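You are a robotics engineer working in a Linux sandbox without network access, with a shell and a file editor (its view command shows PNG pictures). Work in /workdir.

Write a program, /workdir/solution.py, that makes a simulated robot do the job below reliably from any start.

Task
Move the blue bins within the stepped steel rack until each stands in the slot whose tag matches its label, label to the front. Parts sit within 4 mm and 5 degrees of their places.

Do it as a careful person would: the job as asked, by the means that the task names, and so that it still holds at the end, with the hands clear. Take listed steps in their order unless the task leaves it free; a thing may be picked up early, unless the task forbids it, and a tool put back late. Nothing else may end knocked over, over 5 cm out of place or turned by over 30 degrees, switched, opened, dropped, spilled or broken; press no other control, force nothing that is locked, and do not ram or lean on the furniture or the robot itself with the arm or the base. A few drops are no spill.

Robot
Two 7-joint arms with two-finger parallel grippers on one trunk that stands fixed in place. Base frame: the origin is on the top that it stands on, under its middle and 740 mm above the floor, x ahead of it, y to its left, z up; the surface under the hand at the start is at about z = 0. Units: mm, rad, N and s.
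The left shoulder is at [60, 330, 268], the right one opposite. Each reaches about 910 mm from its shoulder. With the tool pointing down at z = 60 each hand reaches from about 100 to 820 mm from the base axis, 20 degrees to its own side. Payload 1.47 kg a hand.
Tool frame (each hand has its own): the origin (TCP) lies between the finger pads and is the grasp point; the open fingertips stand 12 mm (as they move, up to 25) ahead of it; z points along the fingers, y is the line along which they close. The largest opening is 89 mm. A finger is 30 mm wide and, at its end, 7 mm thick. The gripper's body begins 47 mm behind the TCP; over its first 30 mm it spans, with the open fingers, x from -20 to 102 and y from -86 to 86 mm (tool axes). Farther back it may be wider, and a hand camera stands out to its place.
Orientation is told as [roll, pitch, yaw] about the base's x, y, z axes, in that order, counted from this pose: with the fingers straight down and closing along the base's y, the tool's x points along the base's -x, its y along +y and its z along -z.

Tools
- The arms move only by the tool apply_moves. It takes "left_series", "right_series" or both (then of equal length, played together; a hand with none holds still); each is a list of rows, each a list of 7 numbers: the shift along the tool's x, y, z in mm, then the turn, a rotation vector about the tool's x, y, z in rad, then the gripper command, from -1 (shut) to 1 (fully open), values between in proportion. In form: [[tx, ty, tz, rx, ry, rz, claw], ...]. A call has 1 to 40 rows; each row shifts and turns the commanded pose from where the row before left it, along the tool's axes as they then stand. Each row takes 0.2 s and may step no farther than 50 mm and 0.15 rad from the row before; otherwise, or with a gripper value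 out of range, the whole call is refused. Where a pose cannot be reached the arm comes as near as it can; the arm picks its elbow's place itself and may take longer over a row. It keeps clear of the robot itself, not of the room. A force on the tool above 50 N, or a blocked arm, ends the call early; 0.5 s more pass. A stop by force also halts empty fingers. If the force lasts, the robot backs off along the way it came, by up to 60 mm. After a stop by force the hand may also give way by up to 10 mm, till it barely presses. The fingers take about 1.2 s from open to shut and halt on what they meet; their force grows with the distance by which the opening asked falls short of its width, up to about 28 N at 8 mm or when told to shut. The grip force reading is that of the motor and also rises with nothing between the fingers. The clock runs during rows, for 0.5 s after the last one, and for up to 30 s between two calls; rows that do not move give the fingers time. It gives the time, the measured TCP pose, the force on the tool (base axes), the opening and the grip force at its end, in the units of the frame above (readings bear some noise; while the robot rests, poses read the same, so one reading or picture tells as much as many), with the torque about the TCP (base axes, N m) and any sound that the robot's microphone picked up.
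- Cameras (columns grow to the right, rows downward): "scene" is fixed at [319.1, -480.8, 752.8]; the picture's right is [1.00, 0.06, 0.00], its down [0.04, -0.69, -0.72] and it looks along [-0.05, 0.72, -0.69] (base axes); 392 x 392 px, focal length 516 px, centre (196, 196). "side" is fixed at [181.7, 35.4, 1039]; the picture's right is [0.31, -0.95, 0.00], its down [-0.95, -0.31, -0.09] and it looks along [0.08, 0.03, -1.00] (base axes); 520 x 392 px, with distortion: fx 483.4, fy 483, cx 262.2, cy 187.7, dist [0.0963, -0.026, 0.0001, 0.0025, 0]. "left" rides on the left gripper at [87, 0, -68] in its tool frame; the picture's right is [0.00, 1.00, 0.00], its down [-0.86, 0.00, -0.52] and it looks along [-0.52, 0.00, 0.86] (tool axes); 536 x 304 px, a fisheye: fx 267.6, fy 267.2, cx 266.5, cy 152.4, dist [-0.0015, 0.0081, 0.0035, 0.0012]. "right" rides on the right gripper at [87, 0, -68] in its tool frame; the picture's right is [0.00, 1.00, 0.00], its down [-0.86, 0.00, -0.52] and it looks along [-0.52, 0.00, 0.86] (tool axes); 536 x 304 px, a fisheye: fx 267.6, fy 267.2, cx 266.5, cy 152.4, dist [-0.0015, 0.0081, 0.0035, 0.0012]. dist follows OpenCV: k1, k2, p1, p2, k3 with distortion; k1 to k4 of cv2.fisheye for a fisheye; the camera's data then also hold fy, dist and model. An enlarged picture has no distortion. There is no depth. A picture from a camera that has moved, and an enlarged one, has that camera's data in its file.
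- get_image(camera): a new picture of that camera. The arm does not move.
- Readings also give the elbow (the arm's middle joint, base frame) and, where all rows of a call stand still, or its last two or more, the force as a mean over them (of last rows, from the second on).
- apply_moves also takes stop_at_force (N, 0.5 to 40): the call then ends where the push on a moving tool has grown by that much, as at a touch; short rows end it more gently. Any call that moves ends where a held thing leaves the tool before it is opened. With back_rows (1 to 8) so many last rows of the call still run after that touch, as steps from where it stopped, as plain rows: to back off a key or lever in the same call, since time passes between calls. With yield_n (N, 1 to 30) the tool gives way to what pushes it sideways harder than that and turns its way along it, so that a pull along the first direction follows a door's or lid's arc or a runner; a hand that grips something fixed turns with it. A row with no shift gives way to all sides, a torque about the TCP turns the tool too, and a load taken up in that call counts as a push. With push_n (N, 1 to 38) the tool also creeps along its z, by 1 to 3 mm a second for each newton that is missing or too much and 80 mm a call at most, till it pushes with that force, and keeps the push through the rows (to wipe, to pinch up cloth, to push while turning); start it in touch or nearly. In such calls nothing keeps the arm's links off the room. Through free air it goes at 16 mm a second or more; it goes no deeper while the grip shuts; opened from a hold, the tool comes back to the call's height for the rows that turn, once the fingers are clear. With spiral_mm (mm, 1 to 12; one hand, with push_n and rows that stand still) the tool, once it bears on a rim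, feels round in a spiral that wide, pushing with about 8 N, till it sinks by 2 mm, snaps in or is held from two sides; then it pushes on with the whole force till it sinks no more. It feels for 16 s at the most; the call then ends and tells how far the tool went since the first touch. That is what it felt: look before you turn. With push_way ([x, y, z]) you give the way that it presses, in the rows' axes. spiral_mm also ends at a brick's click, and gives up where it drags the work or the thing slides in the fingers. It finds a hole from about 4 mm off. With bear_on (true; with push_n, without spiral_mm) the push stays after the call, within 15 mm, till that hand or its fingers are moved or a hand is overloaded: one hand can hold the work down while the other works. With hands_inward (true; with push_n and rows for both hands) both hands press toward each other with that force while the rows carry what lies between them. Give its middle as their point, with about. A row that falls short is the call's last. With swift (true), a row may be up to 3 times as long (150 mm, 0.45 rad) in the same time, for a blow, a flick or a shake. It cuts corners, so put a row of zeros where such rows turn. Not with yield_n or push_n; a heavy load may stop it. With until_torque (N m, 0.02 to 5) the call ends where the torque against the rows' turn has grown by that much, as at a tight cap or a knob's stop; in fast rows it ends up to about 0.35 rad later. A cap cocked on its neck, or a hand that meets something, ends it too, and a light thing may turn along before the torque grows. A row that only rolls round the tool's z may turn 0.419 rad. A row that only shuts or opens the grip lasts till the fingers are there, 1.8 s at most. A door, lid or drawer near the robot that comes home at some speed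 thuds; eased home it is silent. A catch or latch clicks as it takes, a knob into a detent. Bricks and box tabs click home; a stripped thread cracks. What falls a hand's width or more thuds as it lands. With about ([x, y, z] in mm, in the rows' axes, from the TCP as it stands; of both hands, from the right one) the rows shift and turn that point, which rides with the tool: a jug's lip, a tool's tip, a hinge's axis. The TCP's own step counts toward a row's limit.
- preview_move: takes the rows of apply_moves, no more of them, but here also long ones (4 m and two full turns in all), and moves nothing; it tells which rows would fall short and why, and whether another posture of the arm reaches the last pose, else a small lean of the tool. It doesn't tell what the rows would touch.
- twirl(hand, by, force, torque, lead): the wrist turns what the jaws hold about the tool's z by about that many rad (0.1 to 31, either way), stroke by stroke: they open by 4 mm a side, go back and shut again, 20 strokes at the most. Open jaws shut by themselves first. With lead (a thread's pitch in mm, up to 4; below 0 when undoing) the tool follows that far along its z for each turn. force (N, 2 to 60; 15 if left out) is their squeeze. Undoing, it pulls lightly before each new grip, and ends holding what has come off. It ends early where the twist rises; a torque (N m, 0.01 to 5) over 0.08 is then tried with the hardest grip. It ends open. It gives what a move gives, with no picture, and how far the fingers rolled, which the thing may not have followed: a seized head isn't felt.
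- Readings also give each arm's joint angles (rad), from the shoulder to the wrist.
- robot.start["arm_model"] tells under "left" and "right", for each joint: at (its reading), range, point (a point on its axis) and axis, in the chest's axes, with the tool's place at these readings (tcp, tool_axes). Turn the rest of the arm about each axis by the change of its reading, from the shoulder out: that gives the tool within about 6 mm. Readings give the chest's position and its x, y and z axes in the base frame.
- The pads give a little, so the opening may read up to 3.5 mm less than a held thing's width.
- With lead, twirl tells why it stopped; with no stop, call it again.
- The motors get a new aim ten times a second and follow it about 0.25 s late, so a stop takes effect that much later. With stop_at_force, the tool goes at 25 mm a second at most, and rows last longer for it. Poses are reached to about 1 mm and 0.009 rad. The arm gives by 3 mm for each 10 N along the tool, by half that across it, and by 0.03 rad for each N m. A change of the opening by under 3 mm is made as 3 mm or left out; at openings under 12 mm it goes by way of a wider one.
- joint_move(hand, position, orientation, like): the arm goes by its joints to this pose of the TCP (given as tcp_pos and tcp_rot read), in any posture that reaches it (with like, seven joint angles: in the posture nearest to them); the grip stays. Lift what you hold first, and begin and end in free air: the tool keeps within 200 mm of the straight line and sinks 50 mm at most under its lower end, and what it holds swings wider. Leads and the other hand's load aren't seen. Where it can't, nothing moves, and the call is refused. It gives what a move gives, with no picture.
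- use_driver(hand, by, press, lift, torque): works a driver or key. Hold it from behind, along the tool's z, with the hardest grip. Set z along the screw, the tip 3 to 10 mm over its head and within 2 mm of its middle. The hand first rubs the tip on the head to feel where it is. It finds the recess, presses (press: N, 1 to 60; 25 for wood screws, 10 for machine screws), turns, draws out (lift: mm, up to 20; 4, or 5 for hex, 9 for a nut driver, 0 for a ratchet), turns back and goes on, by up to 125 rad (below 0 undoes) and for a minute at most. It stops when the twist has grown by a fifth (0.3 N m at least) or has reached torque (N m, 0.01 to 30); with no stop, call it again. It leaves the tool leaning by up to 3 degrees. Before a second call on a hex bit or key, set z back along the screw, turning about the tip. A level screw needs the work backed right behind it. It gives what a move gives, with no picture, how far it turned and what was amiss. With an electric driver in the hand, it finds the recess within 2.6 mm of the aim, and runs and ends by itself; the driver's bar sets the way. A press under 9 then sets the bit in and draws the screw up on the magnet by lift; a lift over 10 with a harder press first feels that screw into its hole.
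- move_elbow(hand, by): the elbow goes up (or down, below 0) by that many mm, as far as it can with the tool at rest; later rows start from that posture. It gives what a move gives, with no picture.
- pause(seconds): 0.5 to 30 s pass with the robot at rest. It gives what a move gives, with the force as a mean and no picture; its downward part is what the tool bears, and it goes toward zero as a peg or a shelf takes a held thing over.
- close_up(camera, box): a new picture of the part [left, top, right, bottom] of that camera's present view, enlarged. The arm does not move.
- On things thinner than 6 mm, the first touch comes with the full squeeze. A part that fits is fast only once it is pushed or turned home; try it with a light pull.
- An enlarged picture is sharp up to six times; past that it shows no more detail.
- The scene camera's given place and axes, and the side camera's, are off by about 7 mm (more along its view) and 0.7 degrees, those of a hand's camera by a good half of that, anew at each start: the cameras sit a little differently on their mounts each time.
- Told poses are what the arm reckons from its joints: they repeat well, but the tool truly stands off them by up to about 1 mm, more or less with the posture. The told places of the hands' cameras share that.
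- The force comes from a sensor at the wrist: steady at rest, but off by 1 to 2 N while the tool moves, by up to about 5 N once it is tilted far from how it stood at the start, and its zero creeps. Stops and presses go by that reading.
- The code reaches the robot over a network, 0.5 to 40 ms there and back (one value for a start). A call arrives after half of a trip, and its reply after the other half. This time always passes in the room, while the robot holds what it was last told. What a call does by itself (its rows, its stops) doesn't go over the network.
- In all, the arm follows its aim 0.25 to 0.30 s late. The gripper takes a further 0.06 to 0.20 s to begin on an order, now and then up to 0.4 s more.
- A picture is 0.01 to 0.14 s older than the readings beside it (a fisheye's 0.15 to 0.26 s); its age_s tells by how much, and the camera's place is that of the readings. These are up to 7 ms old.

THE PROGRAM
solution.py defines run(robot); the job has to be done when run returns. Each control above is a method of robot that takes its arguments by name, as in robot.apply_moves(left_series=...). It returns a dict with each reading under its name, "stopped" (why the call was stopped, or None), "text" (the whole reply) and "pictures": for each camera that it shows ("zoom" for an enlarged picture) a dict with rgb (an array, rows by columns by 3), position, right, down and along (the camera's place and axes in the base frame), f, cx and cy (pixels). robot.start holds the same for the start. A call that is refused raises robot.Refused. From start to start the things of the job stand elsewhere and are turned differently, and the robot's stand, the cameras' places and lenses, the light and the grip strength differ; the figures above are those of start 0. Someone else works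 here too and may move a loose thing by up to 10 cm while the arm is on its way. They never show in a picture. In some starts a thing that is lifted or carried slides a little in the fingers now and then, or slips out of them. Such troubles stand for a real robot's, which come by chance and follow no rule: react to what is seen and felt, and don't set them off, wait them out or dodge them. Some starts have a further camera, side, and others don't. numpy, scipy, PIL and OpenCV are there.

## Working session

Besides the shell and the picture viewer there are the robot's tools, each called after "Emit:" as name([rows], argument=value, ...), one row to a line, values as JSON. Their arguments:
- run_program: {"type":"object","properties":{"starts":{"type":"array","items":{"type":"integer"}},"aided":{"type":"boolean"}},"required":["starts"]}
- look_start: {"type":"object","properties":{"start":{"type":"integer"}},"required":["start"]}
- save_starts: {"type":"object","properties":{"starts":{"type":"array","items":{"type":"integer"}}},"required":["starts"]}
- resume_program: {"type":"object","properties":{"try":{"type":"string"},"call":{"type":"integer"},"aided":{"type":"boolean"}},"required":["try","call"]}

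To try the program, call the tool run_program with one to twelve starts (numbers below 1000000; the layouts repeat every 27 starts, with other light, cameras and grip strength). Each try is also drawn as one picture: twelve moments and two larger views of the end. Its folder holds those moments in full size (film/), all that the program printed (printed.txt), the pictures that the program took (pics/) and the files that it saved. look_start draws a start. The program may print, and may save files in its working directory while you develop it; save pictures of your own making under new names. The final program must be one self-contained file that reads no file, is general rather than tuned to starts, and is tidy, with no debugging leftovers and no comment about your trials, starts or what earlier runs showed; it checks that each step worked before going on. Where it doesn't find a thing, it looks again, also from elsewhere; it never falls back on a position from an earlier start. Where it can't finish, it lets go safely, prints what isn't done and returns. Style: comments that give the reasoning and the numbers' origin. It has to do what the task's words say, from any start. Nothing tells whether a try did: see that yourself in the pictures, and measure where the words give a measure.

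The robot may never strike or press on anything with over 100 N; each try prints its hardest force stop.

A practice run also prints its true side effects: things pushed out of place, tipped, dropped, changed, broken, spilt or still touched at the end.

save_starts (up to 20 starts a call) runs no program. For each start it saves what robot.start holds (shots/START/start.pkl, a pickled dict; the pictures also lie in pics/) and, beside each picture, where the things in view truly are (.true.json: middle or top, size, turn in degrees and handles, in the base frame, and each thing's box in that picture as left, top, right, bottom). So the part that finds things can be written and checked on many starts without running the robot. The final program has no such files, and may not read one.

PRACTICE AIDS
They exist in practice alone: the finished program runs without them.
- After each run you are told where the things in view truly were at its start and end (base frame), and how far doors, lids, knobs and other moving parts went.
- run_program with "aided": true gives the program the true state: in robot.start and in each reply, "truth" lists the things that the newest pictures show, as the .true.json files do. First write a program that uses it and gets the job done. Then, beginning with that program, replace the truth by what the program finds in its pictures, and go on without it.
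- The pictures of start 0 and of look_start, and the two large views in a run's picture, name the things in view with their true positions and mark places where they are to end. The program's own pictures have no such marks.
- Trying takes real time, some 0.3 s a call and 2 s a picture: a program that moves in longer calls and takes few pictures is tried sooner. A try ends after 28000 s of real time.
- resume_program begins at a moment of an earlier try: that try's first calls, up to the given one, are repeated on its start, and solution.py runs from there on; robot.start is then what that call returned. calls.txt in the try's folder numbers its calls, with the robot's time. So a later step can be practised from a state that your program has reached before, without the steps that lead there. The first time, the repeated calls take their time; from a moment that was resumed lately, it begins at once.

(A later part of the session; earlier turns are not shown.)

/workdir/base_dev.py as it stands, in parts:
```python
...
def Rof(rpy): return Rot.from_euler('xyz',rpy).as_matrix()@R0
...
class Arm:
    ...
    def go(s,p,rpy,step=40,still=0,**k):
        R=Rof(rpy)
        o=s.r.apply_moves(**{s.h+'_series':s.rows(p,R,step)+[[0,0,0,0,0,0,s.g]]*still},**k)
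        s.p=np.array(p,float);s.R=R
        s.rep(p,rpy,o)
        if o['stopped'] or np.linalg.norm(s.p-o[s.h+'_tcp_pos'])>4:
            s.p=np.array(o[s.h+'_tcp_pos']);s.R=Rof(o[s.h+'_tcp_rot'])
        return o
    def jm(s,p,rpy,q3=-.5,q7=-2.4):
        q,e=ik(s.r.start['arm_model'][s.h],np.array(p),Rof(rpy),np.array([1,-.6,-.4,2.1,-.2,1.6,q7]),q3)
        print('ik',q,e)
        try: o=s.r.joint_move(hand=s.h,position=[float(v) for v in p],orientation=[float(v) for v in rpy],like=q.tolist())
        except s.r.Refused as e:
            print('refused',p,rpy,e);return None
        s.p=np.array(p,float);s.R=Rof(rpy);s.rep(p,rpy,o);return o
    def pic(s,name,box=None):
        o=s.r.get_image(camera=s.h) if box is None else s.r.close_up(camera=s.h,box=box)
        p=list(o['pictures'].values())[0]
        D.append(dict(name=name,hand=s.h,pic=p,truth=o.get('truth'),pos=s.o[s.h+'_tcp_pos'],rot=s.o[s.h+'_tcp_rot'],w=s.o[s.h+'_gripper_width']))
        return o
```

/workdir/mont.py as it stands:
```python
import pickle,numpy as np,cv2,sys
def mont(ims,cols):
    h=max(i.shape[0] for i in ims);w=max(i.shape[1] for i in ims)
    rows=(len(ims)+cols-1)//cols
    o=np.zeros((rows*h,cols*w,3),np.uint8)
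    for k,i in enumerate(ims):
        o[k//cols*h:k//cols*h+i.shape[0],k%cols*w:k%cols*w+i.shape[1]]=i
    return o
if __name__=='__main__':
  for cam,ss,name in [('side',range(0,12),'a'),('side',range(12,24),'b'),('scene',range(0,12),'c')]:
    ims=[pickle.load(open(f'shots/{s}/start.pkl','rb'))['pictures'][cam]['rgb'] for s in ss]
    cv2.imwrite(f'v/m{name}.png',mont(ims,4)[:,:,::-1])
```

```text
127.4 [192.  96.  71.] err [-0.7  0.3 -0.4] q7 -2.335 w 57.5 27.4 F [-1.1, -3.3, -0.3]  [] []
128.6 [192.  96.  93.] err [-0.8  1.3 -0.2] q7 -2.306 w 57.5 27.4 F [-0.2, -0.2, -1.0]  [] [([0.8, -0.3, -10.8], -90.0, 0)]
129.9 [192.  96. 235.] err [-1.6  1.3 -0.8] q7 -2.208 w 57.5 27.0 F [0.4, -0.4, -1.3]  [] [([0.6, -0.3, -10.2], -90.0, 0)]
132.3 [ 338. -192.  235.] err [-1.   1.2 -0.7] q7 -2.194 w 57.5 27.3 F [0.0, -0.2, -0.6]  [] [([1.0, -0.2, -10.3], -90.0, 0)]
133.5 [ 338. -192.  188.] err [-1.1  1.  -1.2] q7 -2.211 w 57.5 26.6 F [0.1, -0.3, -0.8]  [] [([1.1, 0.0, -9.8], -90.0, 0)]
136.8 [ 338. -192.  150.] err [-0.7  0.   3.5] q7 -2.224 w 57.5 27.4 F [0.7, -1.7, -0.3] stopped in row 13 (left hand): the force on the tool changed by as muc [] [([1.7, 0.0, -10.5], -90.0, 0)]
137.8 [ 337.3 -192.   153.5] err [0.4 1.2 0. ] q7 -2.225 w 80.4 0.2 F [0.1, -0.3, -0.2]  [] []
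139.1 [ 338. -192.  235.] err [-0.2  0.7  0.6] q7 -2.182 w 80.4 0.1 F [-0.2, -0.2, 0.0]  [] []
MOVE (0, 2) (0, 1)
141.1 [192.   0. 235.] err [-0.2  1.1  0.6] q7 -2.119 w 80.4 0.1 F [-0.1, -0.3, -0.1]  [] []
142.4 [192.   0. 130.] err [0.4 1.  1. ] q7 -2.192 w 80.4 0.2 F [0.1, -0.1, -0.2]  [] []
143.8 [192.   0.  71.] err [0.2 1.1 0.5] q7 -2.255 w 80.4 0.0 F [0.3, -0.1, -0.5]  [] []
145.9 [192.   0.  71.] err [-0.2  1.3  0.8] q7 -2.253 w 57.5 26.9 F [0.1, -0.4, 0.0]  [] [([0.2, -0.3, -11.8], -90.0, 0)]
147.1 [192.   0.  93.] err [0.  1.  0.6] q7 -2.227 w 57.5 26.8 F [0.1, 0.0, -1.0]  [] [([0.0, 0.0, -11.6], -90.0, 0)]
148.5 [192.   0. 235.] err [-0.4  1.5  0.6] q7 -2.128 w 57.5 27.1 F [0.0, -0.4, -1.2]  [] [([-0.6, -0.5, -11.6], -90.0, 0)]
149.6 [192.  96. 235.] err [-0.7  0.7  0.8] q7 -2.197 w 57.5 27.2 F [0.0, -0.1, -1.0]  [] [([-0.3, 0.3, -11.8], -90.0, 0)]
151.2 [192.  96. 105.] err [0.  1.2 0.9] q7 -2.285 w 57.5 26.5 F [0.0, -0.1, -1.0]  [] [([0.0, -0.2, -11.9], -90.0, 0)]
154.1 [192.  96.  67.] err [ 0.3  0.3 11.3] q7 -2.32 w 57.5 26.6 F [-0.2, -0.2, -0.3] stopped in row 11 (left hand): the force on the tool changed by as muc [] [([-0.3, -0.3, -17.3], -90.0, 1)]
155.1 [192.3  96.3  78.3] err [-0.8  0.9 -0.2] q7 -2.313 w 80.4 0.1 F [0.2, -0.2, -0.2]  [] [([1.5, -0.2, -18.1], -90.0, 0)]
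156.4 [192.  96. 235.] err [-1.   0.9 -0.4] q7 -2.196 w 80.4 0.1 F [-0.8, 0.2, -0.6]  [] []

start 8: the program ran to its end; ended at 153 s after 116 calls; force stops 0; side effects: none; picture: runs/006_start8/film.png
truly, at the start (base frame, mm): numbered bin middle [388.0, -142.0, 143.0], turned -90.0 degrees; numbered bin middle [242.0, -142.0, 60.0], turned -90.0 degrees; numbered bin middle [242.0, 242.0, 60.0], turned -90.0 degrees; numbered bin middle [388.0, 146.0, 143.0], turned -90.0 degrees; numbered bin middle [242.0, 146.0, 60.0], turned -90.0 degrees; numbered bin middle [388.0, -46.0, 143.0], turned -90.0 degrees; numbered bin middle [242.0, 50.0, 60.0], turned -90.0 degrees; numbered bin middle [388.0, 242.0, 143.0], turned -90.0 degrees
truly, at the end (base frame, mm): numbered bin middle [387.0, 243.0, 143.0], turned -90.0 degrees; numbered bin middle [388.0, 146.0, 143.0], turned -90.0 degrees; numbered bin middle [388.0, 50.0, 143.0], turned -90.0 degrees; numbered bin middle [426.0, -139.0, 154.0], turned -37.0 degrees; numbered bin middle [256.0, -54.0, 116.0], turned -85.0 degrees; numbered bin middle [241.0, 242.0, 60.0], turned -90.0 degrees; numbered bin middle [240.0, 147.0, 64.0], turned -90.0 degrees; numbered bin middle [240.0, -45.0, 60.0], turned -90.0 degrees
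.7] q7 -2.473 w 57.7 26.1 F [-0.3, -0.2, -1.2]  [] [([-0.1, -0.1, -10.3], -90.0, 0)]
130.3 [242. 146. 235.] err [-0.2 -0.9 -0.7] q7 -2.391 w 57.7 27.2 F [-0.8, 0.0, -1.1]  [] [([-2.8, 0.9, -28.3], -90.0, 6)]
132.7 [ 388. -142.  235.] err [0.7 0.2 2.5] q7 -2.283 w 58.1 26.9 F [-4.1, 6.3, 8.8]  [] [([32.3, -5.2, -77.5], 54.0, 96), ([-0.7, 0.8, -27.5], -90.0, 3)]
133.8 [ 388. -142.  188.] err [ 3.3 -4.  15.7] q7 -2.327 w 58.5 27.4 F [-2.6, 5.3, 23.8]  [] [([34.7, -1.0, -43.7], 36.0, 98), ([-2.3, 2.0, 0.3], -90.0, 12)]
135.0 [ 388. -142.  150.] err [ 3.3 -5.5 53.6] q7 -2.325 w 58.5 27.2 F [-1.0, 0.5, 1.4] stopped in row 3 (left hand): the force on the tool changed by as much [] [([34.7, -0.5, -43.6], 40.0, 99), ([-2.3, 1.5, 1.4], -90.0, 12)]
135.9 [ 391.3 -147.5  203.6] err [ 0.1  1.4 -1.2] q7 -2.313 w 80.0 0.1 F [-0.6, 0.1, -0.6]  [] [([34.6, 4.1, -46.4], -14.0, 88), ([-2.4, 12.1, 0.6], -90.0, 11)]
136.7 [ 388. -142.  235.] err [ 0.   1.  -1.4] q7 -2.299 w 80.0 0.2 F [-0.9, 0.3, -1.0]  [] [([38.0, 1.0, -78.6], -31.0, 84), ([-2.0, 11.0, -32.6], -90.0, 10)]
MOVE (0, 2) (0, 1)
138.8 [242.  50. 235.] err [-0.3  1.3  0.4] q7 -2.278 w 80.0 0.0 F [-0.6, 0.0, -0.4]  [] [([184.3, -190.3, -81.4], -37.0, 82), ([14.3, -105.3, -119.4], -85.0, 43), ([-1.7, -96.3, -175.4], -90.0, 0)]
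140.2 [242.  50. 130.] err [-0.2  1.   1. ] q7 -2.344 w 80.0 0.1 F [-0.7, 0.0, -0.1]  [] []
141.7 [242.  50.  71.] err [-0.7  1.1 -0.1] q7 -2.409 w 80.0 0.0 F [-0.9, 0.1, -0.7]  [] []
143.8 [242.  50.  71.] err [-0.3  0.6  1.1] q7 -2.407 w 57.7 27.2 F [-1.2, 1.1, 2.6]  [] [([0.3, 0.4, -12.1], -90.0, 0)]
144.9 [242.  50.  93.] err [-0.8  1.4  0.8] q7 -2.381 w 57.7 27.1 F [-0.6, -0.1, -1.2]  [] [([0.8, -0.4, -11.8], -90.0, 0)]
146.3 [242.  50. 235.] err [-0.2  1.4  0. ] q7 -2.285 w 57.7 28.1 F [-0.7, -0.5, -1.1]  [] [([-1.8, 0.6, -28.0], -90.0, 7)]
147.5 [242. 146. 235.] err [-0.8  1.4  0.2] q7 -2.388 w 57.7 27.8 F [-0.5, -0.2, -1.0]  [] [([-2.2, -0.4, -28.2], -90.0, 7)]
149.1 [242. 146. 105.] err [-1.2  1.7  0.9] q7 -2.459 w 58.1 27.4 F [-1.0, 0.0, -1.0]  [] [([-1.8, 0.3, -31.9], -90.0, 5)]
150.6 [242. 146.  67.] err [-0.6  1.1 29.6] q7 -2.466 w 58.1 27.4 F [-0.5, 0.0, -0.4] stopped in row 5 (left hand): the force on the tool changed by as much [] [([-1.4, -0.1, -31.6], -90.0, 5)]
151.6 [241.4 147.1  96.6] err [ 0.   0.  -0.1] q7 -2.456 w 79.6 0.0 F [-0.4, 0.0, -0.4]  [] [([-1.4, -0.1, -32.5], -90.0, 5)]
152.9 [242. 146. 235.] err [ 0.1 -1.   0. ] q7 -2.379 w 79.6 0.0 F [-0.6, 0.0, -0.9]  [] []

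start 9: the program ran to its end; ended at 171 s after 116 calls; force stops 0; side effects: none; picture: runs/006_start9/film.png
truly, at the start (base frame, mm): numbered bin middle [388.0, -42.0, 143.0], turned -90.0 degrees; numbered bin middle [242.0, -42.0, 60.0], turned -90.0 degrees; numbered bin middle [242.0, 342.0, 60.0], turned -90.0 degrees; numbered bin middle [388.0, 246.0, 143.0], turned -90.0 degrees; numbered bin middle [242.0, 246.0, 60.0], turned -90.0 degrees; numbered bin middle [388.0, 54.0, 143.0], turned -90.0 degrees; numbered bin middle [242.0, 150.0, 60.0], turned -90.0 degrees; numbered bin middle [388.0, 342.0, 143.0], turned -90.0 degrees
truly, at the end (base frame, mm): numbered bin middle [389.0, 341.0, 143.0], turned -90.0 degrees; numbered bin middle [388.0, 246.0, 143.0], turned -90.0 degrees; numbered bin middle [387.0, 150.0, 143.0], turned -90.0 degrees; numbered bin middle [387.0, 53.0, 143.0], turned -90.0 degrees; numbered bin middle [388.0, -42.0, 143.0], turned -90.0 degrees; numbered bin middle [243.0, 342.0, 60.0], turned -90.0 degrees; numbered bin middle [243.0, 246.0, 60.0], turned -90.0 degrees; numbered bin middle [242.0, 54.0, 60.0], turned -90.0 degrees
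1]  [] []
MOVE (0, 1) (1, 4)
133.5 [242. 246. 235.] err [-1.1  1.1 -0.8] q7 -2.541 w 80.3 0.1 F [0.4, -0.1, 0.0]  [] []
134.9 [242. 246. 130.] err [-1.2  0.8  0.1] q7 -2.569 w 80.3 0.0 F [0.5, -0.1, 0.3]  [] []
136.3 [242. 246.  71.] err [-1.4  0.7 -0.9] q7 -2.597 w 80.3 0.1 F [0.4, 0.1, -0.2]  [] []
138.5 [242. 246.  71.] err [-1.1  0.6  0. ] q7 -2.602 w 57.6 22.6 F [0.4, -0.4, 0.2]  [] []
139.7 [242. 246.  93.] err [-1.   1.   0.4] q7 -2.592 w 57.6 23.1 F [0.6, -0.1, -0.5]  [] [([1.0, 0.0, -11.4], -90.0, 0)]
141.1 [242. 246. 235.] err [-1.4  0.7 -0.2] q7 -2.545 w 57.6 22.3 F [0.7, -0.2, -0.4]  [] [([1.4, 0.3, -10.8], -90.0, 0)]
144.3 [388. -42. 235.] err [-2.3  1.3  0.2] q7 -2.438 w 57.6 22.7 F [0.6, 0.0, -0.5]  [] [([1.3, -0.3, -11.2], -90.0, 0)]
146.3 [388. -42. 188.] err [-1.7  0.1 -0.3] q7 -2.459 w 57.6 22.6 F [0.5, -0.1, -0.4]  [] [([0.7, -0.1, -10.7], -90.0, 0)]
149.7 [388. -42. 150.] err [-1.5  0.1  4.2] q7 -2.475 w 57.6 22.8 F [0.6, -0.3, 0.2] stopped in row 13 (left hand): the force on the tool changed by as muc [] [([1.5, -0.1, -11.2], -90.0, 0)]
150.7 [386.5 -41.9 154.2] err [-0.1  0.   0. ] q7 -2.468 w 80.3 0.1 F [0.6, 0.0, 0.1]  [] []
151.8 [388. -42. 235.] err [-1.1  0.5 -0.5] q7 -2.426 w 80.3 0.1 F [0.4, -0.1, 0.0]  [] []
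MOVE (0, 2) (0, 1)
154.0 [242. 150. 235.] err [-1.   0.   0.4] q7 -2.388 w 80.3 0.2 F [0.6, -0.2, 0.1]  [] []
155.4 [242. 150. 130.] err [-0.4  0.6  0.4] q7 -2.438 w 80.3 0.2 F [0.4, -0.2, 0.1]  [] []
156.8 [242. 150.  71.] err [-0.3  0.6  0. ] q7 -2.494 w 80.3 0.0 F [0.4, 0.0, 0.2]  [] []
159.4 [242. 150.  71.] err [-0.2  0.5  0.3] q7 -2.494 w 57.6 22.6 F [0.6, -0.3, 0.5]  [] []
160.6 [242. 150.  93.] err [-0.9  0.3  0.4] q7 -2.468 w 57.6 22.5 F [0.4, -0.2, -0.5]  [] [([-0.1, -0.3, -11.4], -90.0, 0)]
162.0 [242. 150. 235.] err [-1.2 -0.3  0.7] q7 -2.386 w 57.6 22.7 F [0.5, -0.5, -0.3]  [] [([0.2, 0.3, -11.7], -90.0, 0)]
163.2 [242. 246. 235.] err [-0.9 -0.6  0. ] q7 -2.534 w 57.6 22.8 F [0.6, -0.4, -0.6]  [] [([0.9, 0.6, -11.0], -90.0, 0)]
164.8 [242. 246. 105.] err [-1.1 -0.4  0.5] q7 -2.569 w 57.6 23.0 F [0.5, -0.3, -0.5]  [] [([0.1, 0.4, -11.5], -90.0, 0)]
168.1 [242. 246.  67.] err [ 0.  -0.3  4.1] q7 -2.59 w 57.6 22.4 F [0.8, -0.1, 0.3] stopped in row 13 (left hand): the force on the tool changed by as muc [] [([1.0, 0.3, -11.1], -90.0, 0)]
169.1 [242.  245.7  71.1] err [0. 0. 0.] q7 -2.59 w 80.3 0.1 F [0.6, -0.1, 0.1]  [] []
170.7 [242. 246. 235.] err [-1.3  1.   0.5] q7 -2.531 w 80.3 0.1 F [0.6, -0.1, 0.1]  [] []

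start 10: the program ran to its end; ended at 154 s after 116 calls; force stops 0; side effects: none; picture: runs/006_start10/film.png
truly, at the start (base frame, mm): numbered bin middle [338.0, -192.0, 143.0], turned -90.0 degrees; numbered bin middle [192.0, -192.0, 60.0], turned -90.0 degrees; numbered bin middle [192.0, 192.0, 60.0], turned -90.0 degrees; numbered bin middle [338.0, 96.0, 143.0], turned -90.0 degrees; numbered bin middle [192.0, 96.0, 60.0], turned -90.0 degrees; numbered bin middle [338.0, -96.0, 143.0], turned -90.0 degrees; numbered bin middle [192.0, 0.0, 60.0], turned -90.0 degrees; numbered bin middle [338.0, 192.0, 143.0], turned -90.0 degrees
truly, at the end (base frame, mm): numbered bin middle [336.0, 193.0, 143.0], turned -90.0 degrees; numbered bin middle [338.0, 96.0, 143.0], turned -90.0 degrees; numbered bin middle [338.0, 1.0, 143.0], turned -90.0 degrees; numbered bin middle [340.0, -95.0, 143.0], turned -90.0 degrees; numbered bin middle [338.0, -192.0, 143.0], turned -90.0 degrees; numbered bin middle [192.0, 191.0, 60.0], turned -90.0 degrees; numbered bin middle [192.0, 96.0, 60.0], turned -90.0 degrees; numbered bin middle [193.0, -96.0, 60.0], turned -90.0 degrees
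 [192.  96. 235.] err [-0.1 -0.5  0.5] q7 -2.204 w 79.7 0.1 F [-0.2, -0.5, 0.1]  [] []
123.8 [192.  96. 130.] err [0.2 0.6 0.6] q7 -2.267 w 79.7 0.0 F [0.3, -0.4, 0.3]  [] []
125.1 [192.  96.  71.] err [0.6 0.3 0.3] q7 -2.332 w 79.7 0.0 F [-0.1, -0.3, 0.4]  [] []
126.7 [192.  96.  71.] err [0.4 0.2 0.2] q7 -2.332 w 57.5 19.8 F [0.1, -0.8, 0.4]  [] []
127.8 [192.  96.  93.] err [ 0.1  0.3 -0.2] q7 -2.304 w 57.5 19.9 F [0.1, -0.5, -0.4]  [] [([-0.1, 0.7, -10.8], -90.0, 0)]
129.1 [192.  96. 235.] err [-0.1  0.1  0.2] q7 -2.208 w 57.5 20.0 F [-0.1, -0.5, -0.3]  [] [([0.1, -0.1, -11.2], -90.0, 0)]
131.5 [ 338. -192.  235.] err [ 0.3 -0.1 -0.4] q7 -2.185 w 57.5 19.6 F [-0.2, -0.8, -0.1]  [] [([-0.3, 0.1, -11.6], -90.0, 0)]
132.6 [ 338. -192.  188.] err [-0.4  0.5 -1.2] q7 -2.204 w 57.5 19.1 F [0.3, -0.7, 0.0]  [] [([0.4, 0.5, -10.8], -90.0, 0)]
135.7 [ 338. -192.  150.] err [ 0.  -0.1  4.6] q7 -2.215 w 57.5 19.4 F [0.3, -1.0, 0.2] stopped in row 13 (left hand): the force on the tool changed by as muc [] [([0.0, 0.1, -11.6], -90.0, 0)]
136.6 [ 338.  -192.1  154.6] err [ 0.   0.1 -0.1] q7 -2.215 w 80.5 0.1 F [0.1, -0.3, 0.3]  [] []
137.9 [ 338. -192.  235.] err [ 0.5 -0.2  0.9] q7 -2.173 w 80.5 0.0 F [0.4, -0.7, 0.5]  [] []
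MOVE (0, 2) (0, 1)
139.8 [192.   0. 235.] err [0.  0.8 0.2] q7 -2.119 w 80.5 0.2 F [0.3, -0.2, 0.2]  [] []
141.1 [192.   0. 130.] err [ 0.9  0.4 -0.1] q7 -2.19 w 80.5 0.1 F [0.1, -0.6, 0.6]  [] []
142.5 [192.   0.  71.] err [ 1.5  0.1 -0.3] q7 -2.25 w 80.5 0.1 F [0.0, -0.8, 0.1]  [] []
144.0 [192.   0.  71.] err [ 1.4 -0.2  0.2] q7 -2.251 w 57.5 19.4 F [0.1, -1.2, 0.3]  [] []
145.2 [192.   0.  93.] err [1.1 0.4 0.2] q7 -2.225 w 57.5 19.5 F [-0.1, -0.7, -0.6]  [] [([-1.1, 0.6, -11.2], -90.0, 0)]
146.5 [192.   0. 235.] err [0.1 0.2 0.1] q7 -2.128 w 57.5 18.9 F [0.3, -0.5, -0.5]  [] [([-1.1, -0.2, -11.1], -90.0, 0)]
147.8 [192.  96. 235.] err [ 0.4 -0.1 -0.1] q7 -2.199 w 57.5 19.8 F [0.2, -0.6, -0.3]  [] [([-1.4, 0.1, -15.9], -90.0, 1)]
149.3 [192.  96. 105.] err [1.  0.  0.5] q7 -2.285 w 57.5 19.5 F [0.1, -0.6, -0.2]  [] [([-1.0, 0.0, -15.5], -90.0, 1)]
152.1 [192.  96.  67.] err [1.1 0.  9.7] q7 -2.321 w 57.5 19.2 F [-0.2, -0.9, 0.5] stopped in row 11 (left hand): the force on the tool changed by as muc [] [([-1.1, 0.0, -15.7], -90.0, 1)]
153.0 [193.1  96.   76.7] err [0. 0. 0.] q7 -2.321 w 79.7 0.1 F [0.2, -0.7, 0.2]  [] [([-1.1, 0.0, -16.7], -90.0, 0)]
154.3 [192.  96. 235.] err [-0.2  0.4  0. ] q7 -2.203 w 79.7 0.1 F [-0.4, -0.4, 0.8]  [] []

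start 11: the program ran to its end; ended at 153 s after 116 calls; force stops 0; side effects: none; picture: runs/006_start11/film.png
truly, at the start (base frame, mm): numbered bin middle [388.0, -142.0, 143.0], turned -90.0 degrees; numbered bin middle [242.0, -142.0, 60.0], turned -90.0 degrees; numbered bin middle [242.0, 242.0, 60.0], turned -90.0 degrees; numbered bin middle [388.0, 146.0, 143.0], turned -90.0 degrees; numbered bin middle [242.0, 146.0, 60.0], turned -90.0 degrees; numbered bin middle [388.0, -46.0, 143.0], turned -90.0 degrees; numbered bin middle [242.0, 50.0, 60.0], turned -90.0 degrees; numbered bin middle [388.0, 242.0, 143.0], turned -90.0 degrees
truly, at the end (base frame, mm): numbered bin middle [388.0, 243.0, 143.0], turned -90.0 degrees; numbered bin middle [388.0, 146.0, 143.0], turned -90.0 degrees; numbered bin middle [388.0, 50.0, 143.0], turned -90.0 degrees; numbered bin middle [388.0, -46.0, 143.0], turned -90.0 degrees; numbered bin middle [389.0, -142.0, 143.0], turned -90.0 degrees; numbered bin middle [243.0, 242.0, 60.0], turned -90.0 degrees; numbered bin middle [242.0, 145.0, 60.0], turned -90.0 degrees; numbered bin middle [242.0, -46.0, 60.0], turned -90.0 degrees
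 []
MOVE (0, 1) (1, 4)
119.9 [242. 146. 235.] err [0.  0.4 0.3] q7 -2.405 w 80.4 0.1 F [-0.3, 0.3, -0.2]  [] []
121.2 [242. 146. 130.] err [0.3 0.2 0.3] q7 -2.461 w 80.4 0.1 F [-0.4, 0.3, 0.2]  [] []
122.6 [242. 146.  71.] err [ 0.  -0.7  0. ] q7 -2.515 w 80.4 0.0 F [-0.1, 0.1, 0.0]  [] []
124.6 [242. 146.  71.] err [ 0.  -0.2  0.2] q7 -2.513 w 57.6 26.9 F [-0.3, 0.6, 0.5]  [] []
125.7 [242. 146.  93.] err [-0.5  0.   0.3] q7 -2.489 w 57.6 27.6 F [-0.5, 0.2, -0.9]  [] [([0.5, 0.0, -11.3], -90.0, 0)]
127.0 [242. 146. 235.] err [0.1 0.  0.2] q7 -2.407 w 57.6 27.6 F [-0.3, 0.2, -0.9]  [] [([-0.1, 0.0, -11.2], -90.0, 0)]
129.4 [ 388. -142.  235.] err [ 0.5 -0.2  0. ] q7 -2.295 w 57.6 27.1 F [-0.6, 0.0, -1.1]  [] [([-0.5, 0.2, -11.0], -90.0, 0)]
130.5 [ 388. -142.  188.] err [1.  0.  0.5] q7 -2.327 w 57.6 27.8 F [-0.4, 0.3, -0.9]  [] [([0.0, 0.0, -11.5], -90.0, 0)]
133.8 [ 388. -142.  150.] err [ 1.3 -0.1  4.2] q7 -2.339 w 57.6 27.0 F [-0.5, 0.1, 0.2] stopped in row 13 (left hand): the force on the tool changed by as muc [] [([-0.3, 0.1, -11.2], -90.0, 0)]
134.7 [ 389.3 -142.1  154.2] err [ 0.   0.  -0.1] q7 -2.339 w 80.4 0.1 F [-0.1, 0.2, -0.1]  [] []
135.8 [ 388. -142.  235.] err [-0.7 -0.5 -1. ] q7 -2.292 w 80.4 0.0 F [-0.2, -0.1, -0.4]  [] []
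MOVE (0, 2) (0, 1)
137.8 [242.  50. 235.] err [-1.1 -0.4 -0.8] q7 -2.274 w 80.4 0.1 F [-0.1, 0.2, 0.1]  [] []
139.1 [242.  50. 130.] err [-0.6 -0.5  0.7] q7 -2.339 w 80.4 0.1 F [-0.4, 0.3, 0.1]  [] []
140.4 [242.  50.  71.] err [-0.2 -0.4 -0.2] q7 -2.4 w 80.4 0.1 F [0.1, -0.1, 0.1]  [] []
142.3 [242.  50.  71.] err [-0.4 -0.2  0.3] q7 -2.4 w 57.6 26.9 F [-0.5, 0.2, 0.5]  [] []
143.5 [242.  50.  93.] err [-1.  -0.2  0.2] q7 -2.374 w 57.6 27.0 F [-0.3, 0.3, -0.9]  [] [([1.0, 0.2, -11.2], -90.0, 0)]
144.8 [242.  50. 235.] err [-1.3 -0.4 -0.2] q7 -2.281 w 57.6 26.9 F [-0.3, 0.1, -1.2]  [] [([0.3, 0.4, -10.8], -90.0, 0)]
145.9 [242. 146. 235.] err [-1.9 -0.4  0.6] q7 -2.382 w 57.6 27.7 F [-0.1, 0.3, -0.6]  [] [([0.9, 0.4, -11.6], -90.0, 0)]
147.4 [242. 146. 105.] err [-1.6 -0.5  0.3] q7 -2.45 w 57.6 27.8 F [0.0, 0.2, -0.8]  [] [([0.6, 0.5, -11.3], -90.0, 0)]
150.6 [242. 146.  67.] err [-0.3 -0.7  4.2] q7 -2.491 w 57.6 27.3 F [-0.7, 0.7, 1.0] stopped in row 13 (left hand): the force on the tool changed by as muc [] [([0.3, -0.3, -11.2], -90.0, 0)]
151.5 [241.7 145.3  71.2] err [0. 0. 0.] q7 -2.491 w 80.4 0.0 F [-0.2, 0.2, 0.0]  [] []
153.1 [242. 146. 235.] err [-0.2  0.   0.1] q7 -2.386 w 80.4 0.1 F [-0.1, 0.1, -0.5]  [] []

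start 12: the program ran to its end; ended at 162 s after 116 calls; force stops 0; side effects: none; picture: runs/006_start12/film.png
truly, at the start (base frame, mm): numbered bin middle [388.0, -42.0, 143.0], turned -90.0 degrees; numbered bin middle [242.0, -42.0, 60.0], turned -90.0 degrees; numbered bin middle [242.0, 342.0, 60.0], turned -90.0 degrees; numbered bin middle [388.0, 246.0, 143.0], turned -90.0 degrees; numbered bin middle [242.0, 246.0, 60.0], turned -90.0 degrees; numbered bin middle [388.0, 54.0, 143.0], turned -90.0 degrees; numbered bin middle [242.0, 150.0, 60.0], turned -90.0 degrees; numbered bin middle [388.0, 342.0, 143.0], turned -90.0 degrees
truly, at the end (base frame, mm): numbered bin middle [388.0, 341.0, 143.0], turned -90.0 degrees; numbered bin middle [388.0, 246.0, 143.0], turned -90.0 degrees; numbered bin middle [386.0, 150.0, 147.0], turned -90.0 degrees; numbered bin middle [388.0, 54.0, 143.0], turned -90.0 degrees; numbered bin middle [388.0, -41.0, 143.0], turned -90.0 degrees; numbered bin middle [243.0, 343.0, 60.0], turned -90.0 degrees; numbered bin middle [242.0, 245.0, 60.0], turned -90.0 degrees; numbered bin middle [242.0, 54.0, 60.0], turned -90.0 degrees
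7 -2.536 w 80.4 0.0 F [0.5, -0.3, 0.5]  [] []
128.8 [242. 246. 130.] err [ 0.4  0.2 -0.1] q7 -2.564 w 80.4 0.0 F [0.4, -0.4, 0.5]  [] []
130.1 [242. 246.  71.] err [ 0.   0.2 -0.5] q7 -2.594 w 80.4 0.0 F [0.5, -0.5, 0.7]  [] []
131.7 [242. 246.  71.] err [ 0.3  0.1 -0.1] q7 -2.595 w 57.6 27.1 F [0.5, -0.1, 0.9]  [] []
132.9 [242. 246.  93.] err [-0.1  0.4 -0.2] q7 -2.581 w 57.6 27.2 F [0.3, -0.5, -0.4]  [] [([0.1, -0.4, -10.8], -90.0, 0)]
134.2 [242. 246. 235.] err [-0.4  0.1 -0.6] q7 -2.532 w 57.6 27.2 F [0.4, -0.5, -0.3]  [] [([-0.6, -0.1, -10.4], -90.0, 0)]
137.4 [388. -42. 235.] err [0.  1.7 0.9] q7 -2.436 w 57.6 27.4 F [0.6, -0.7, -0.2]  [] [([0.0, 0.3, -10.9], -90.0, 0)]
138.6 [388. -42. 188.] err [-0.4  1.2  0.6] q7 -2.457 w 57.6 27.9 F [0.5, -0.3, -0.4]  [] [([0.4, -0.2, -17.6], -90.0, 2)]
141.4 [388. -42. 150.] err [ 0.9  1.4 11.7] q7 -2.473 w 57.6 27.7 F [0.5, -0.1, 0.8] stopped in row 11 (left hand): the force on the tool changed by as muc [] [([0.1, -0.4, -17.7], -90.0, 2)]
142.3 [388.9 -40.6 161.7] err [ 0.   0.  -0.1] q7 -2.473 w 80.4 0.1 F [0.3, -0.4, 0.2]  [] [([-0.9, -0.4, -18.6], -90.0, 0)]
144.1 [388. -42. 235.] err [-0.7 -0.9 -0.9] q7 -2.429 w 80.4 0.0 F [0.4, -0.3, 0.2]  [] []
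MOVE (0, 2) (0, 1)
146.9 [242. 150. 235.] err [-0.2 -0.5 -0.4] q7 -2.386 w 80.4 0.1 F [0.5, -0.6, 0.3]  [] []
148.2 [242. 150. 130.] err [-0.2 -1.  -1. ] q7 -2.438 w 80.4 0.1 F [0.3, -0.5, 0.4]  [] []
149.6 [242. 150.  71.] err [ 0.3 -0.9 -0.8] q7 -2.496 w 80.4 0.0 F [0.3, -0.4, 0.3]  [] []
151.4 [242. 150.  71.] err [ 0.6 -0.1 -0.4] q7 -2.491 w 57.6 27.6 F [3.0, 4.4, 1.4]  [] []
152.5 [242. 150.  93.] err [ 0.3 -1.7 -0.7] q7 -2.468 w 57.6 27.0 F [0.3, -0.6, -0.4]  [] [([-0.3, -0.3, -10.3], -90.0, 1)]
153.9 [242. 150. 235.] err [-1.2 -0.7 -1.1] q7 -2.384 w 57.6 26.9 F [0.4, -0.5, -0.6]  [] [([-0.8, -0.3, -10.9], -90.0, 0)]
155.1 [242. 246. 235.] err [-1.  -1.1 -1.2] q7 -2.531 w 57.6 27.2 F [0.4, -0.4, -0.6]  [] [([0.0, 0.1, -10.8], -90.0, 1)]
156.6 [242. 246. 105.] err [-0.8 -1.1 -1. ] q7 -2.567 w 57.6 27.2 F [0.5, -0.6, -0.3]  [] [([-0.2, 0.1, -10.0], -90.0, 1)]
159.8 [242. 246.  67.] err [ 0.6 -1.2  4.4] q7 -2.587 w 57.6 27.3 F [0.0, -0.7, 1.4] stopped in row 13 (left hand): the force on the tool changed by as muc [] [([-0.6, 0.2, -10.4], -90.0, 0)]
160.8 [242.6 244.8  71.4] err [ 0.   0.  -0.1] q7 -2.587 w 80.4 0.0 F [0.6, -0.5, 0.4]  [] [([-0.6, 0.2, -11.3], -90.0, 0)]
162.3 [242. 246. 235.] err [-0.5 -0.7 -0.7] q7 -2.527 w 80.4 0.1 F [0.8, -0.4, 0.5]  [] []
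```

```bash
cd /workdir; cat > slides.py <<'E'
import re,sys,glob
for s in range(1,13):
    prev=None;out=[];step=0;mv=0
    for l in open(f'runs/006_start{s}/printed.txt'):
        if l.startswith('MOVE'): prev=([0,0,-11],-90,0);step=0;mv+=1;continue
        step+=1
        m=re.search(r'(\[\(\[.*\)\])\s*$',l)
        if 'sound' in l or 'thud' in l: print(s,l[:250])
        if not m: continue
        ch=eval(m.group(1))
        if prev is None or step<=3 or len(ch)>1: print('  other',s,mv,step,ch);continue
        if step in (5,6,7,8,9):
            c=ch[0]
            if max(abs(a-b) for a,b in zip(c[0],prev[0]))>2.5: out.append((mv,step,c))
            prev=c
    print(s,out)
E
python3 slides.py; sed -n 1,9p runs/006_start1/printed.txt | cut -c1-150
```

```text
1 []
2 []
3 [(2, 7, ([-2.6, -0.2, -24.3], -90.0, 8)), (2, 8, ([-3.0, -1.2, -27.0], -90.0, 6)), (6, 7, ([-0.8, 0.4, -16.5], -90.0, 1)), (7, 6, ([-2.0, 0.6, -25.2], -90.0, 8))]
4 [(5, 5, ([-3.1, -0.5, -20.9], -90.0, 7)), (7, 5, ([-1.8, 0.3, -20.7], -90.0, 5)), (7, 7, ([-2.6, -0.1, -24.4], -90.0, 4))]
5 []
6 []
7 [(8, 9, ([-0.3, -0.3, -17.3], -90.0, 1))]
  other 8 7 7 [([32.3, -5.2, -77.5], 54.0, 96), ([-0.7, 0.8, -27.5], -90.0, 3)]
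  other 8 7 8 [([34.7, -1.0, -43.7], 36.0, 98), ([-2.3, 2.0, 0.3], -90.0, 12)]
  other 8 7 9 [([34.7, -0.5, -43.6], 40.0, 99), ([-2.3, 1.5, 1.4], -90.0, 12)]
  other 8 7 10 [([34.6, 4.1, -46.4], -14.0, 88), ([-2.4, 12.1, 0.6], -90.0, 11)]
  other 8 7 11 [([38.0, 1.0, -78.6], -31.0, 84), ([-2.0, 11.0, -32.6], -90.0, 10)]
  other 8 8 1 [([184.3, -190.3, -81.4], -37.0, 82), ([14.3, -105.3, -119.4], -85.0, 43), ([-1.7, -96.3, -175.4], -90.0, 0)]
8 [(1, 7, ([0.3, -0.5, -14.8], -90.0, 1)), (3, 7, ([-2.3, -0.6, -27.4], -90.0, 8)), (7, 6, ([-2.8, 0.9, -28.3], -90.0, 6)), (8, 6, ([-1.8, 0.6, -28.0], -90.0, 7)), (8, 8, ([-1.8, 0.3, -31.9], -90.0, 5))]
9 []
10 [(1, 6, ([0.5, -0.3, -13.5], -90.0, 1)), (2, 7, ([-0.8, 0.3, -14.8], -90.0, 1)), (5, 8, ([1.3, 0.6, -16.1], -90.0, 1)), (6, 7, ([0.5, 0.5, -17.0], -90.0, 1)), (8, 7, ([-1.4, 0.1, -15.9], -90.0, 1))]
11 []
12 [(1, 5, ([-1.7, -0.3, -19.2], -90.0, 5)), (4, 7, ([-0.5, 0.3, -15.8], -90.0, 1)), (6, 7, ([0.2, 0.2, -16.4], -90.0, 1)), (7, 8, ([0.4, -0.2, -17.6], -90.0, 2))]
3.4 [ 380 -480  380] err [-0.5  0.1 -0.1] q7 -2.92 w 88.7 0.1 F [0.2, -0.2, -0.2]  [] []
4.2 [338.8 195.7 400. ] err [0.  0.  0.6] q7 -2.375 w 88.7 0.1 F [0.0, -0.1, 0.2]  [] []
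ik [ 0.97  0.2  -0.5   1.    0.41  2.34 -2.45] 0.0024411855343035053
6.1 [330  60 500] err [-0.1 -0.3  0.3] q7 -2.449 w 88.7 0.0 F [0.7, 0.1, 0.2]  [] []
8.0 [235.02  96.   309.33] err [ 0.08 -0.2  -0.43] q7 -2.292 w 88.7 0.0 F [0.5, 0.1, 0.2]  [] []
10.0 [235.02 -96.   309.33] err [-0.52 -0.7   0.07] q7 -2.14 w 88.7 0.0 F [0.1, 0.1, 0.2]  [] []
12.9 [235.45  28.64 300.93] err [ 0.15 -0.04 -0.53] q7 -0.939 w 88.7 0.1 F [0.2, -0.1, 0.0]  [] []
15.9 [235.02   0.   309.33] err [ 0.08 -0.4  -0.23] q7 -2.211 w 88.7 0.1 F [0.5, 0.2, 0.0]  [] []
MOVE (0, 0) (1, 2)
```

```bash
cd /workdir; cat base_dev.py > solution.py; cat >> solution.py <<'E'
def rep(s,p,rpy,o):
    s.o=o;e=np.array(o[s.h+'_tcp_pos'])-p
    if abs(e).max()>3 or o['stopped']: print(p,e,o['stopped'])
Arm.rep=rep
def run(robot):
    try: main(robot)
    finally: pickle.dump(D,open('D.pkl','wb'))
def main(robot):
    L=Arm(robot,'left');Rr=Arm(robot,'right')
    x0,y0=242,50
    def view(A,cam,rpy,name,box=[146,32,386,272]):
        A.go(np.array(cam)-Rof(rpy)@[87,0,-68],rpy,still=1);A.pic(name,box)
    L.go([330,330,380],[0,0,0])
    Rr.go([380,-300,380],[0,0,0])
    Rr.jm([315,-300,330],[0,0,1.57],0,-1.5)
    view(Rr,[315,-430,270],[0,-.45,1.57],'end')
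    Rr.go([380,-350,330],[0,0,1.57])
    P=[0,.2,0]
    view(L,[242,-46,300],[0,.54,0],'slot',[186,72,346,232])
    view(L,[388,50,380],[0,.54,0],'slotU',[186,72,346,232])
    view(L,[300,50,300],[0,0,0],'slotU2',[166,52,366,252])
    view(L,[242,146,300],[0,.54,0],'bin',[166,52,366,252])
    L.g=.8
    L.go([242,50,220],P);L.go([244,50,63],P,step=15);L.g=-1;o=L.go(L.p,P,still=1);print(o['left_gripper_width'],o['left_ft_force']);L.pic('held')
    L.go([244,50,290],P);L.go([380,-50,290],P)
    view(Rr,[380,-290,285],[0,-1.03,1.57],'side',[166,52,366,252])
    L.go([380,-30,290],[0,.2,1.57],still=1);Rr.pic('front',[166,52,366,252])
E
```

```text
(no output)
```

Emit:
run_program(starts=[2], aided=true)

```text
start 2: the program ran to its end; ended at 31 s after 24 calls; force stops 3, the hardest at 58 N; side effects: none; picture: runs/007_start2/film.png
truly, at the start (base frame, mm): numbered bin middle [388.0, -142.0, 143.0], turned -90.0 degrees; numbered bin middle [242.0, -142.0, 60.0], turned -90.0 degrees; numbered bin middle [242.0, 242.0, 60.0], turned -90.0 degrees; numbered bin middle [388.0, 146.0, 143.0], turned -90.0 degrees; numbered bin middle [242.0, 146.0, 60.0], turned -90.0 degrees; numbered bin middle [388.0, -46.0, 143.0], turned -90.0 degrees; numbered bin middle [242.0, 50.0, 60.0], turned -90.0 degrees; numbered bin middle [388.0, 242.0, 143.0], turned -90.0 degrees
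truly, at the end (base frame, mm): numbered bin middle [388.0, -142.0, 143.0], turned -90.0 degrees; numbered bin middle [242.0, -142.0, 60.0], turned -90.0 degrees; numbered bin middle [242.0, 242.0, 60.0], turned -90.0 degrees; numbered bin middle [388.0, 146.0, 143.0], turned -90.0 degrees; numbered bin middle [242.0, 146.0, 60.0], turned -90.0 degrees; numbered bin middle [388.0, -46.0, 143.0], turned -90.0 degrees; numbered bin middle [242.0, 49.0, 60.0], turned -90.0 degrees; numbered bin middle [388.0, 242.0, 143.0], turned -90.0 degrees
ik [ 3.   -1.88 -0.08  2.04 -0.47  2.97 -2.14] 0.002261119853011694
57.9 [-1.2, 0.4, -0.1]
[244, 50, 290] [  -0.2   -0.4 -227.5] stopped in row 2 (left hand): the force on the tool passed its limit at 50 N (the readings are from after the stop); the commanded pose is now the measured one
[380, -50, 290] [-135.8   99.3 -226.7] stopped in row 3 (left hand): the force on the tool passed its limit at 58 N (the readings are from after the stop); the commanded pose is now the measured one
[380, -30, 290] [-135.7   79.4 -226.6] stopped in row 2 (left hand): the force on the tool passed its limit at 50 N (the readings are from after the stop); the commanded pose is now the measured one
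```

```bash
cd /workdir; python3 -c "
from mont import *
import glob
D=pickle.load(open(sorted(glob.glob('runs/*_start2/D.pkl'))[-1],'rb'))
cv2.imwrite('v/a.png',mont([d['pic']['rgb'][:,:,::-1] for d in D],3))
for d in D: print(d['name'],{k:v for k,v in d['pic'].items() if k in('position','along','f','cx','cy')},d['pos'])
"
```

```text
end {'position': array([ 315. , -429.5,  269. ]), 'along': array([ 5.000e-04,  8.392e-01, -5.438e-01]), 'f': 514.6, 'cx': 269.1, 'cy': 268.8} [315.0, -322.0, 246.5]
slot {'position': array([242. , -46.9, 299.4]), 'along': array([ 5.3e-03,  1.0e-04, -1.0e+00]), 'f': 841.3, 'cx': 269.6, 'cy': 269.2} [281.9, -46.7, 196.7]
slotU {'position': array([387.7,  50.1, 380.1]), 'along': array([ 0.0058, -0.0011, -1.    ]), 'f': 841.3, 'cx': 269.6, 'cy': 269.2} [427.7, 50.3, 277.4]
slotU2 {'position': array([299.6,  49. , 300.2]), 'along': array([ 0.5187,  0.0017, -0.8549]), 'f': 648.0, 'cx': 269.2, 'cy': 269.1} [386.9, 49.3, 232.8]
bin {'position': array([241.9, 145.8, 299.7]), 'along': array([ 0.0056, -0.0026, -1.    ]), 'f': 648.0, 'cx': 269.2, 'cy': 269.1} [281.8, 145.9, 197.3]
held {'position': array([172.3,  49.6, 146. ]), 'along': array([ 3.368e-01, -5.000e-04, -9.416e-01]), 'f': 267.6, 'cx': 266.5, 'cy': 152.4} [243.9, 49.6, 62.5]
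side {'position': array([ 379.9, -289.7,  285.3]), 'along': array([-9.e-04,  1.e+00,  8.e-04]), 'f': 648.0, 'cx': 269.2, 'cy': 269.1} [379.6, -186.8, 324.5]
front {'position': array([ 380. , -289.9,  285.4]), 'along': array([-4.e-04,  1.e+00, -1.e-04]), 'f': 648.0, 'cx': 269.2, 'cy': 269.1} [379.6, -186.8, 324.5]
```

View /workdir/v/a.png

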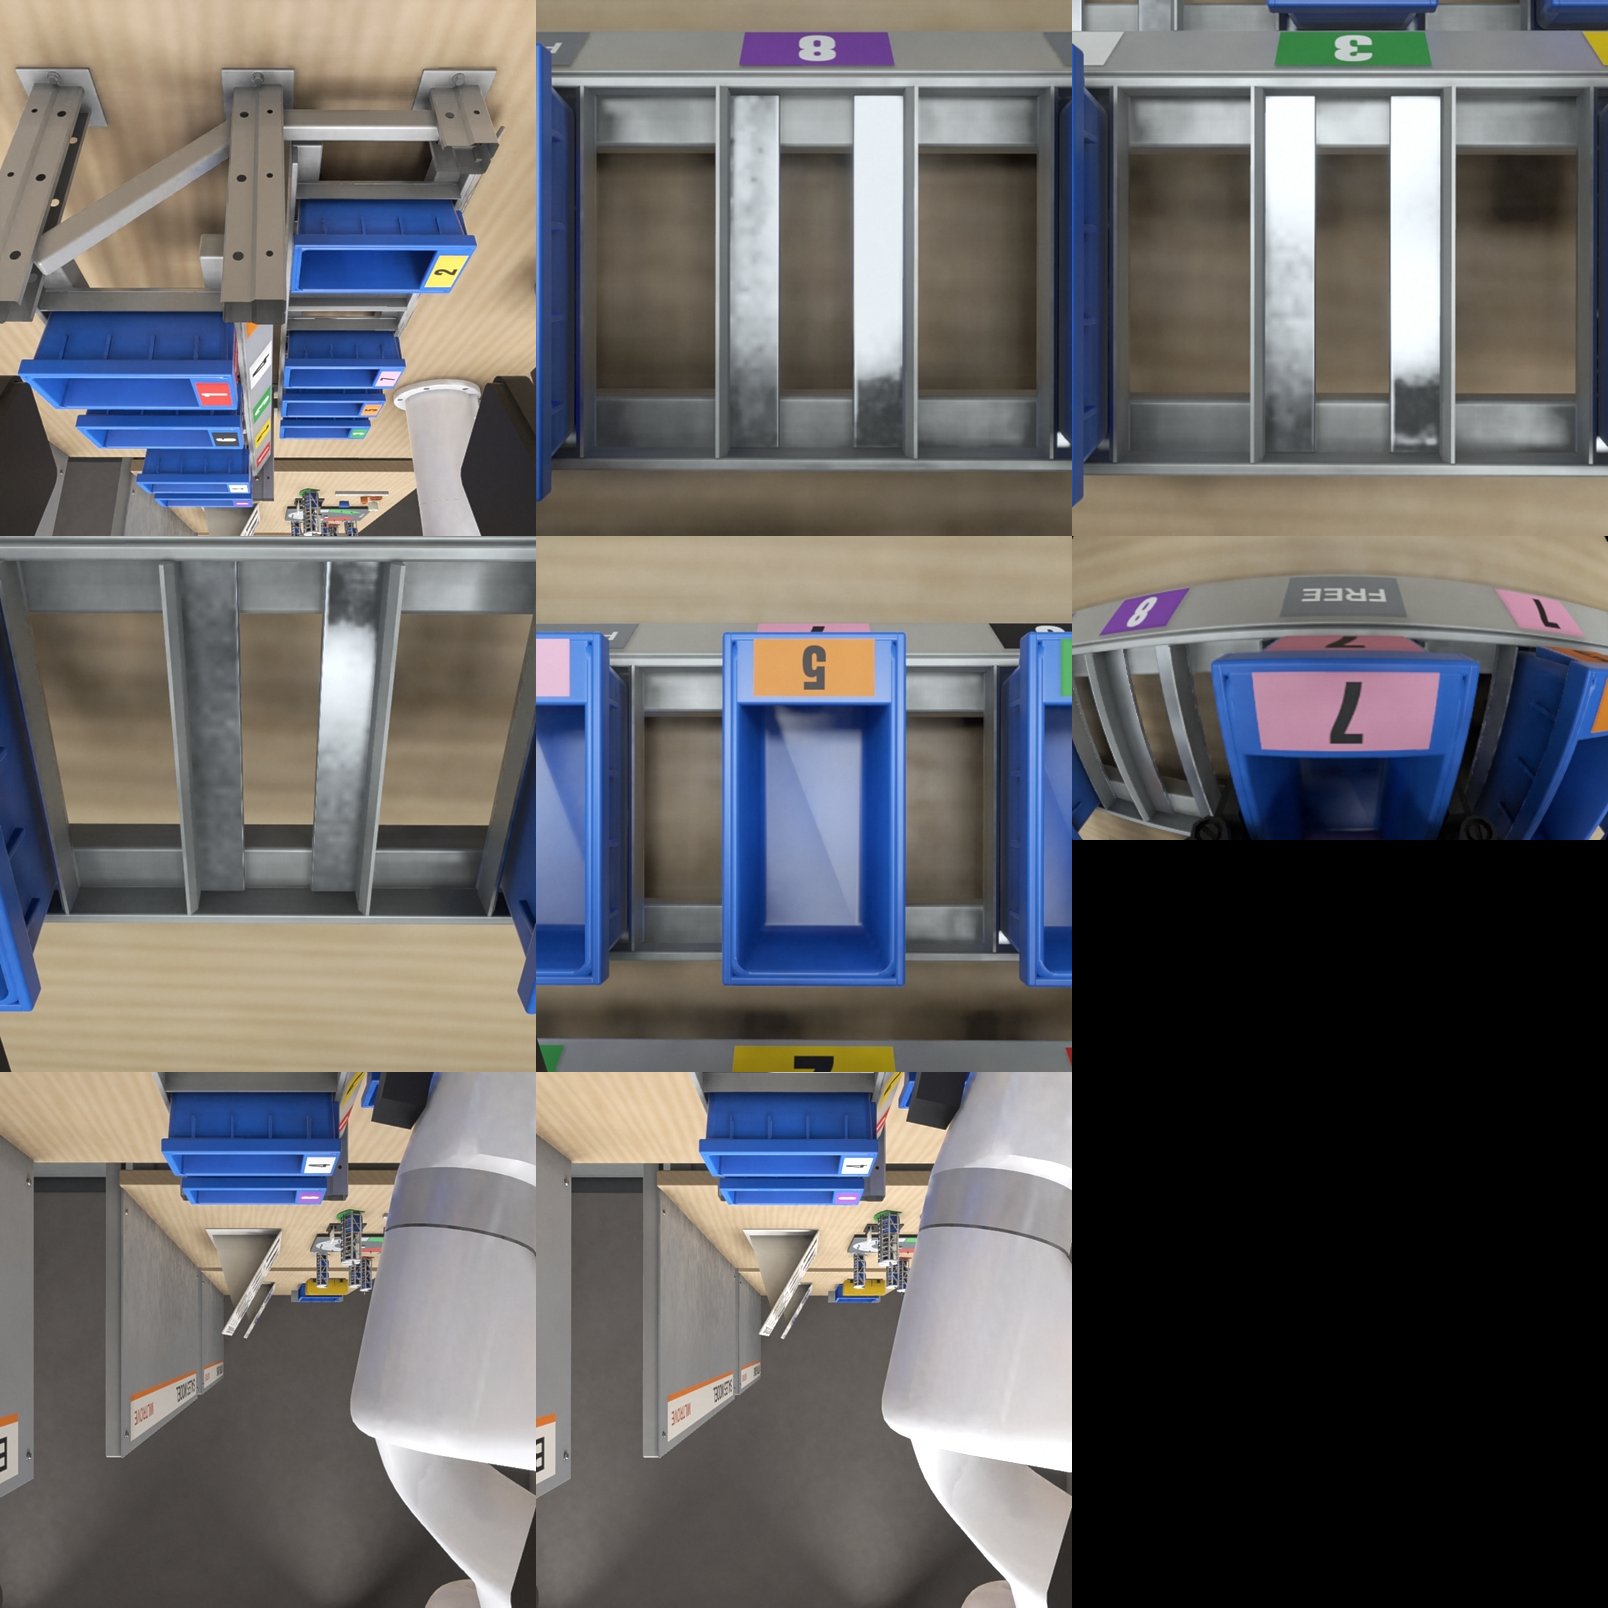

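```bash
cd /workdir; cat > meas.py <<'E'
# rough triangulation from hand-picked corners
import numpy as np,pickle,cv2
from mont import mont
D=pickle.load(open('runs/006_start2/D.pkl','rb'))
print([d['name'] for d in D])
ims=[cv2.resize(D[i]['pic']['rgb'][:,:,::-1],None,fx=1.5,fy=1.5,interpolation=cv2.INTER_CUBIC) for i in (0,1,3,5,6,8)]
cv2.imwrite('v/a.png',mont(ims,2))
E
python3 meas.py
```

```text
['ov', 's1', 's2', 's3', 's4', 'pre', 'ins', 'pre', 'ins', 'pre', 'ins', 'pre', 'ins', 'pre', 'ins', 'pre', 'ins', 'pre', 'ins', 'pre', 'ins']
```

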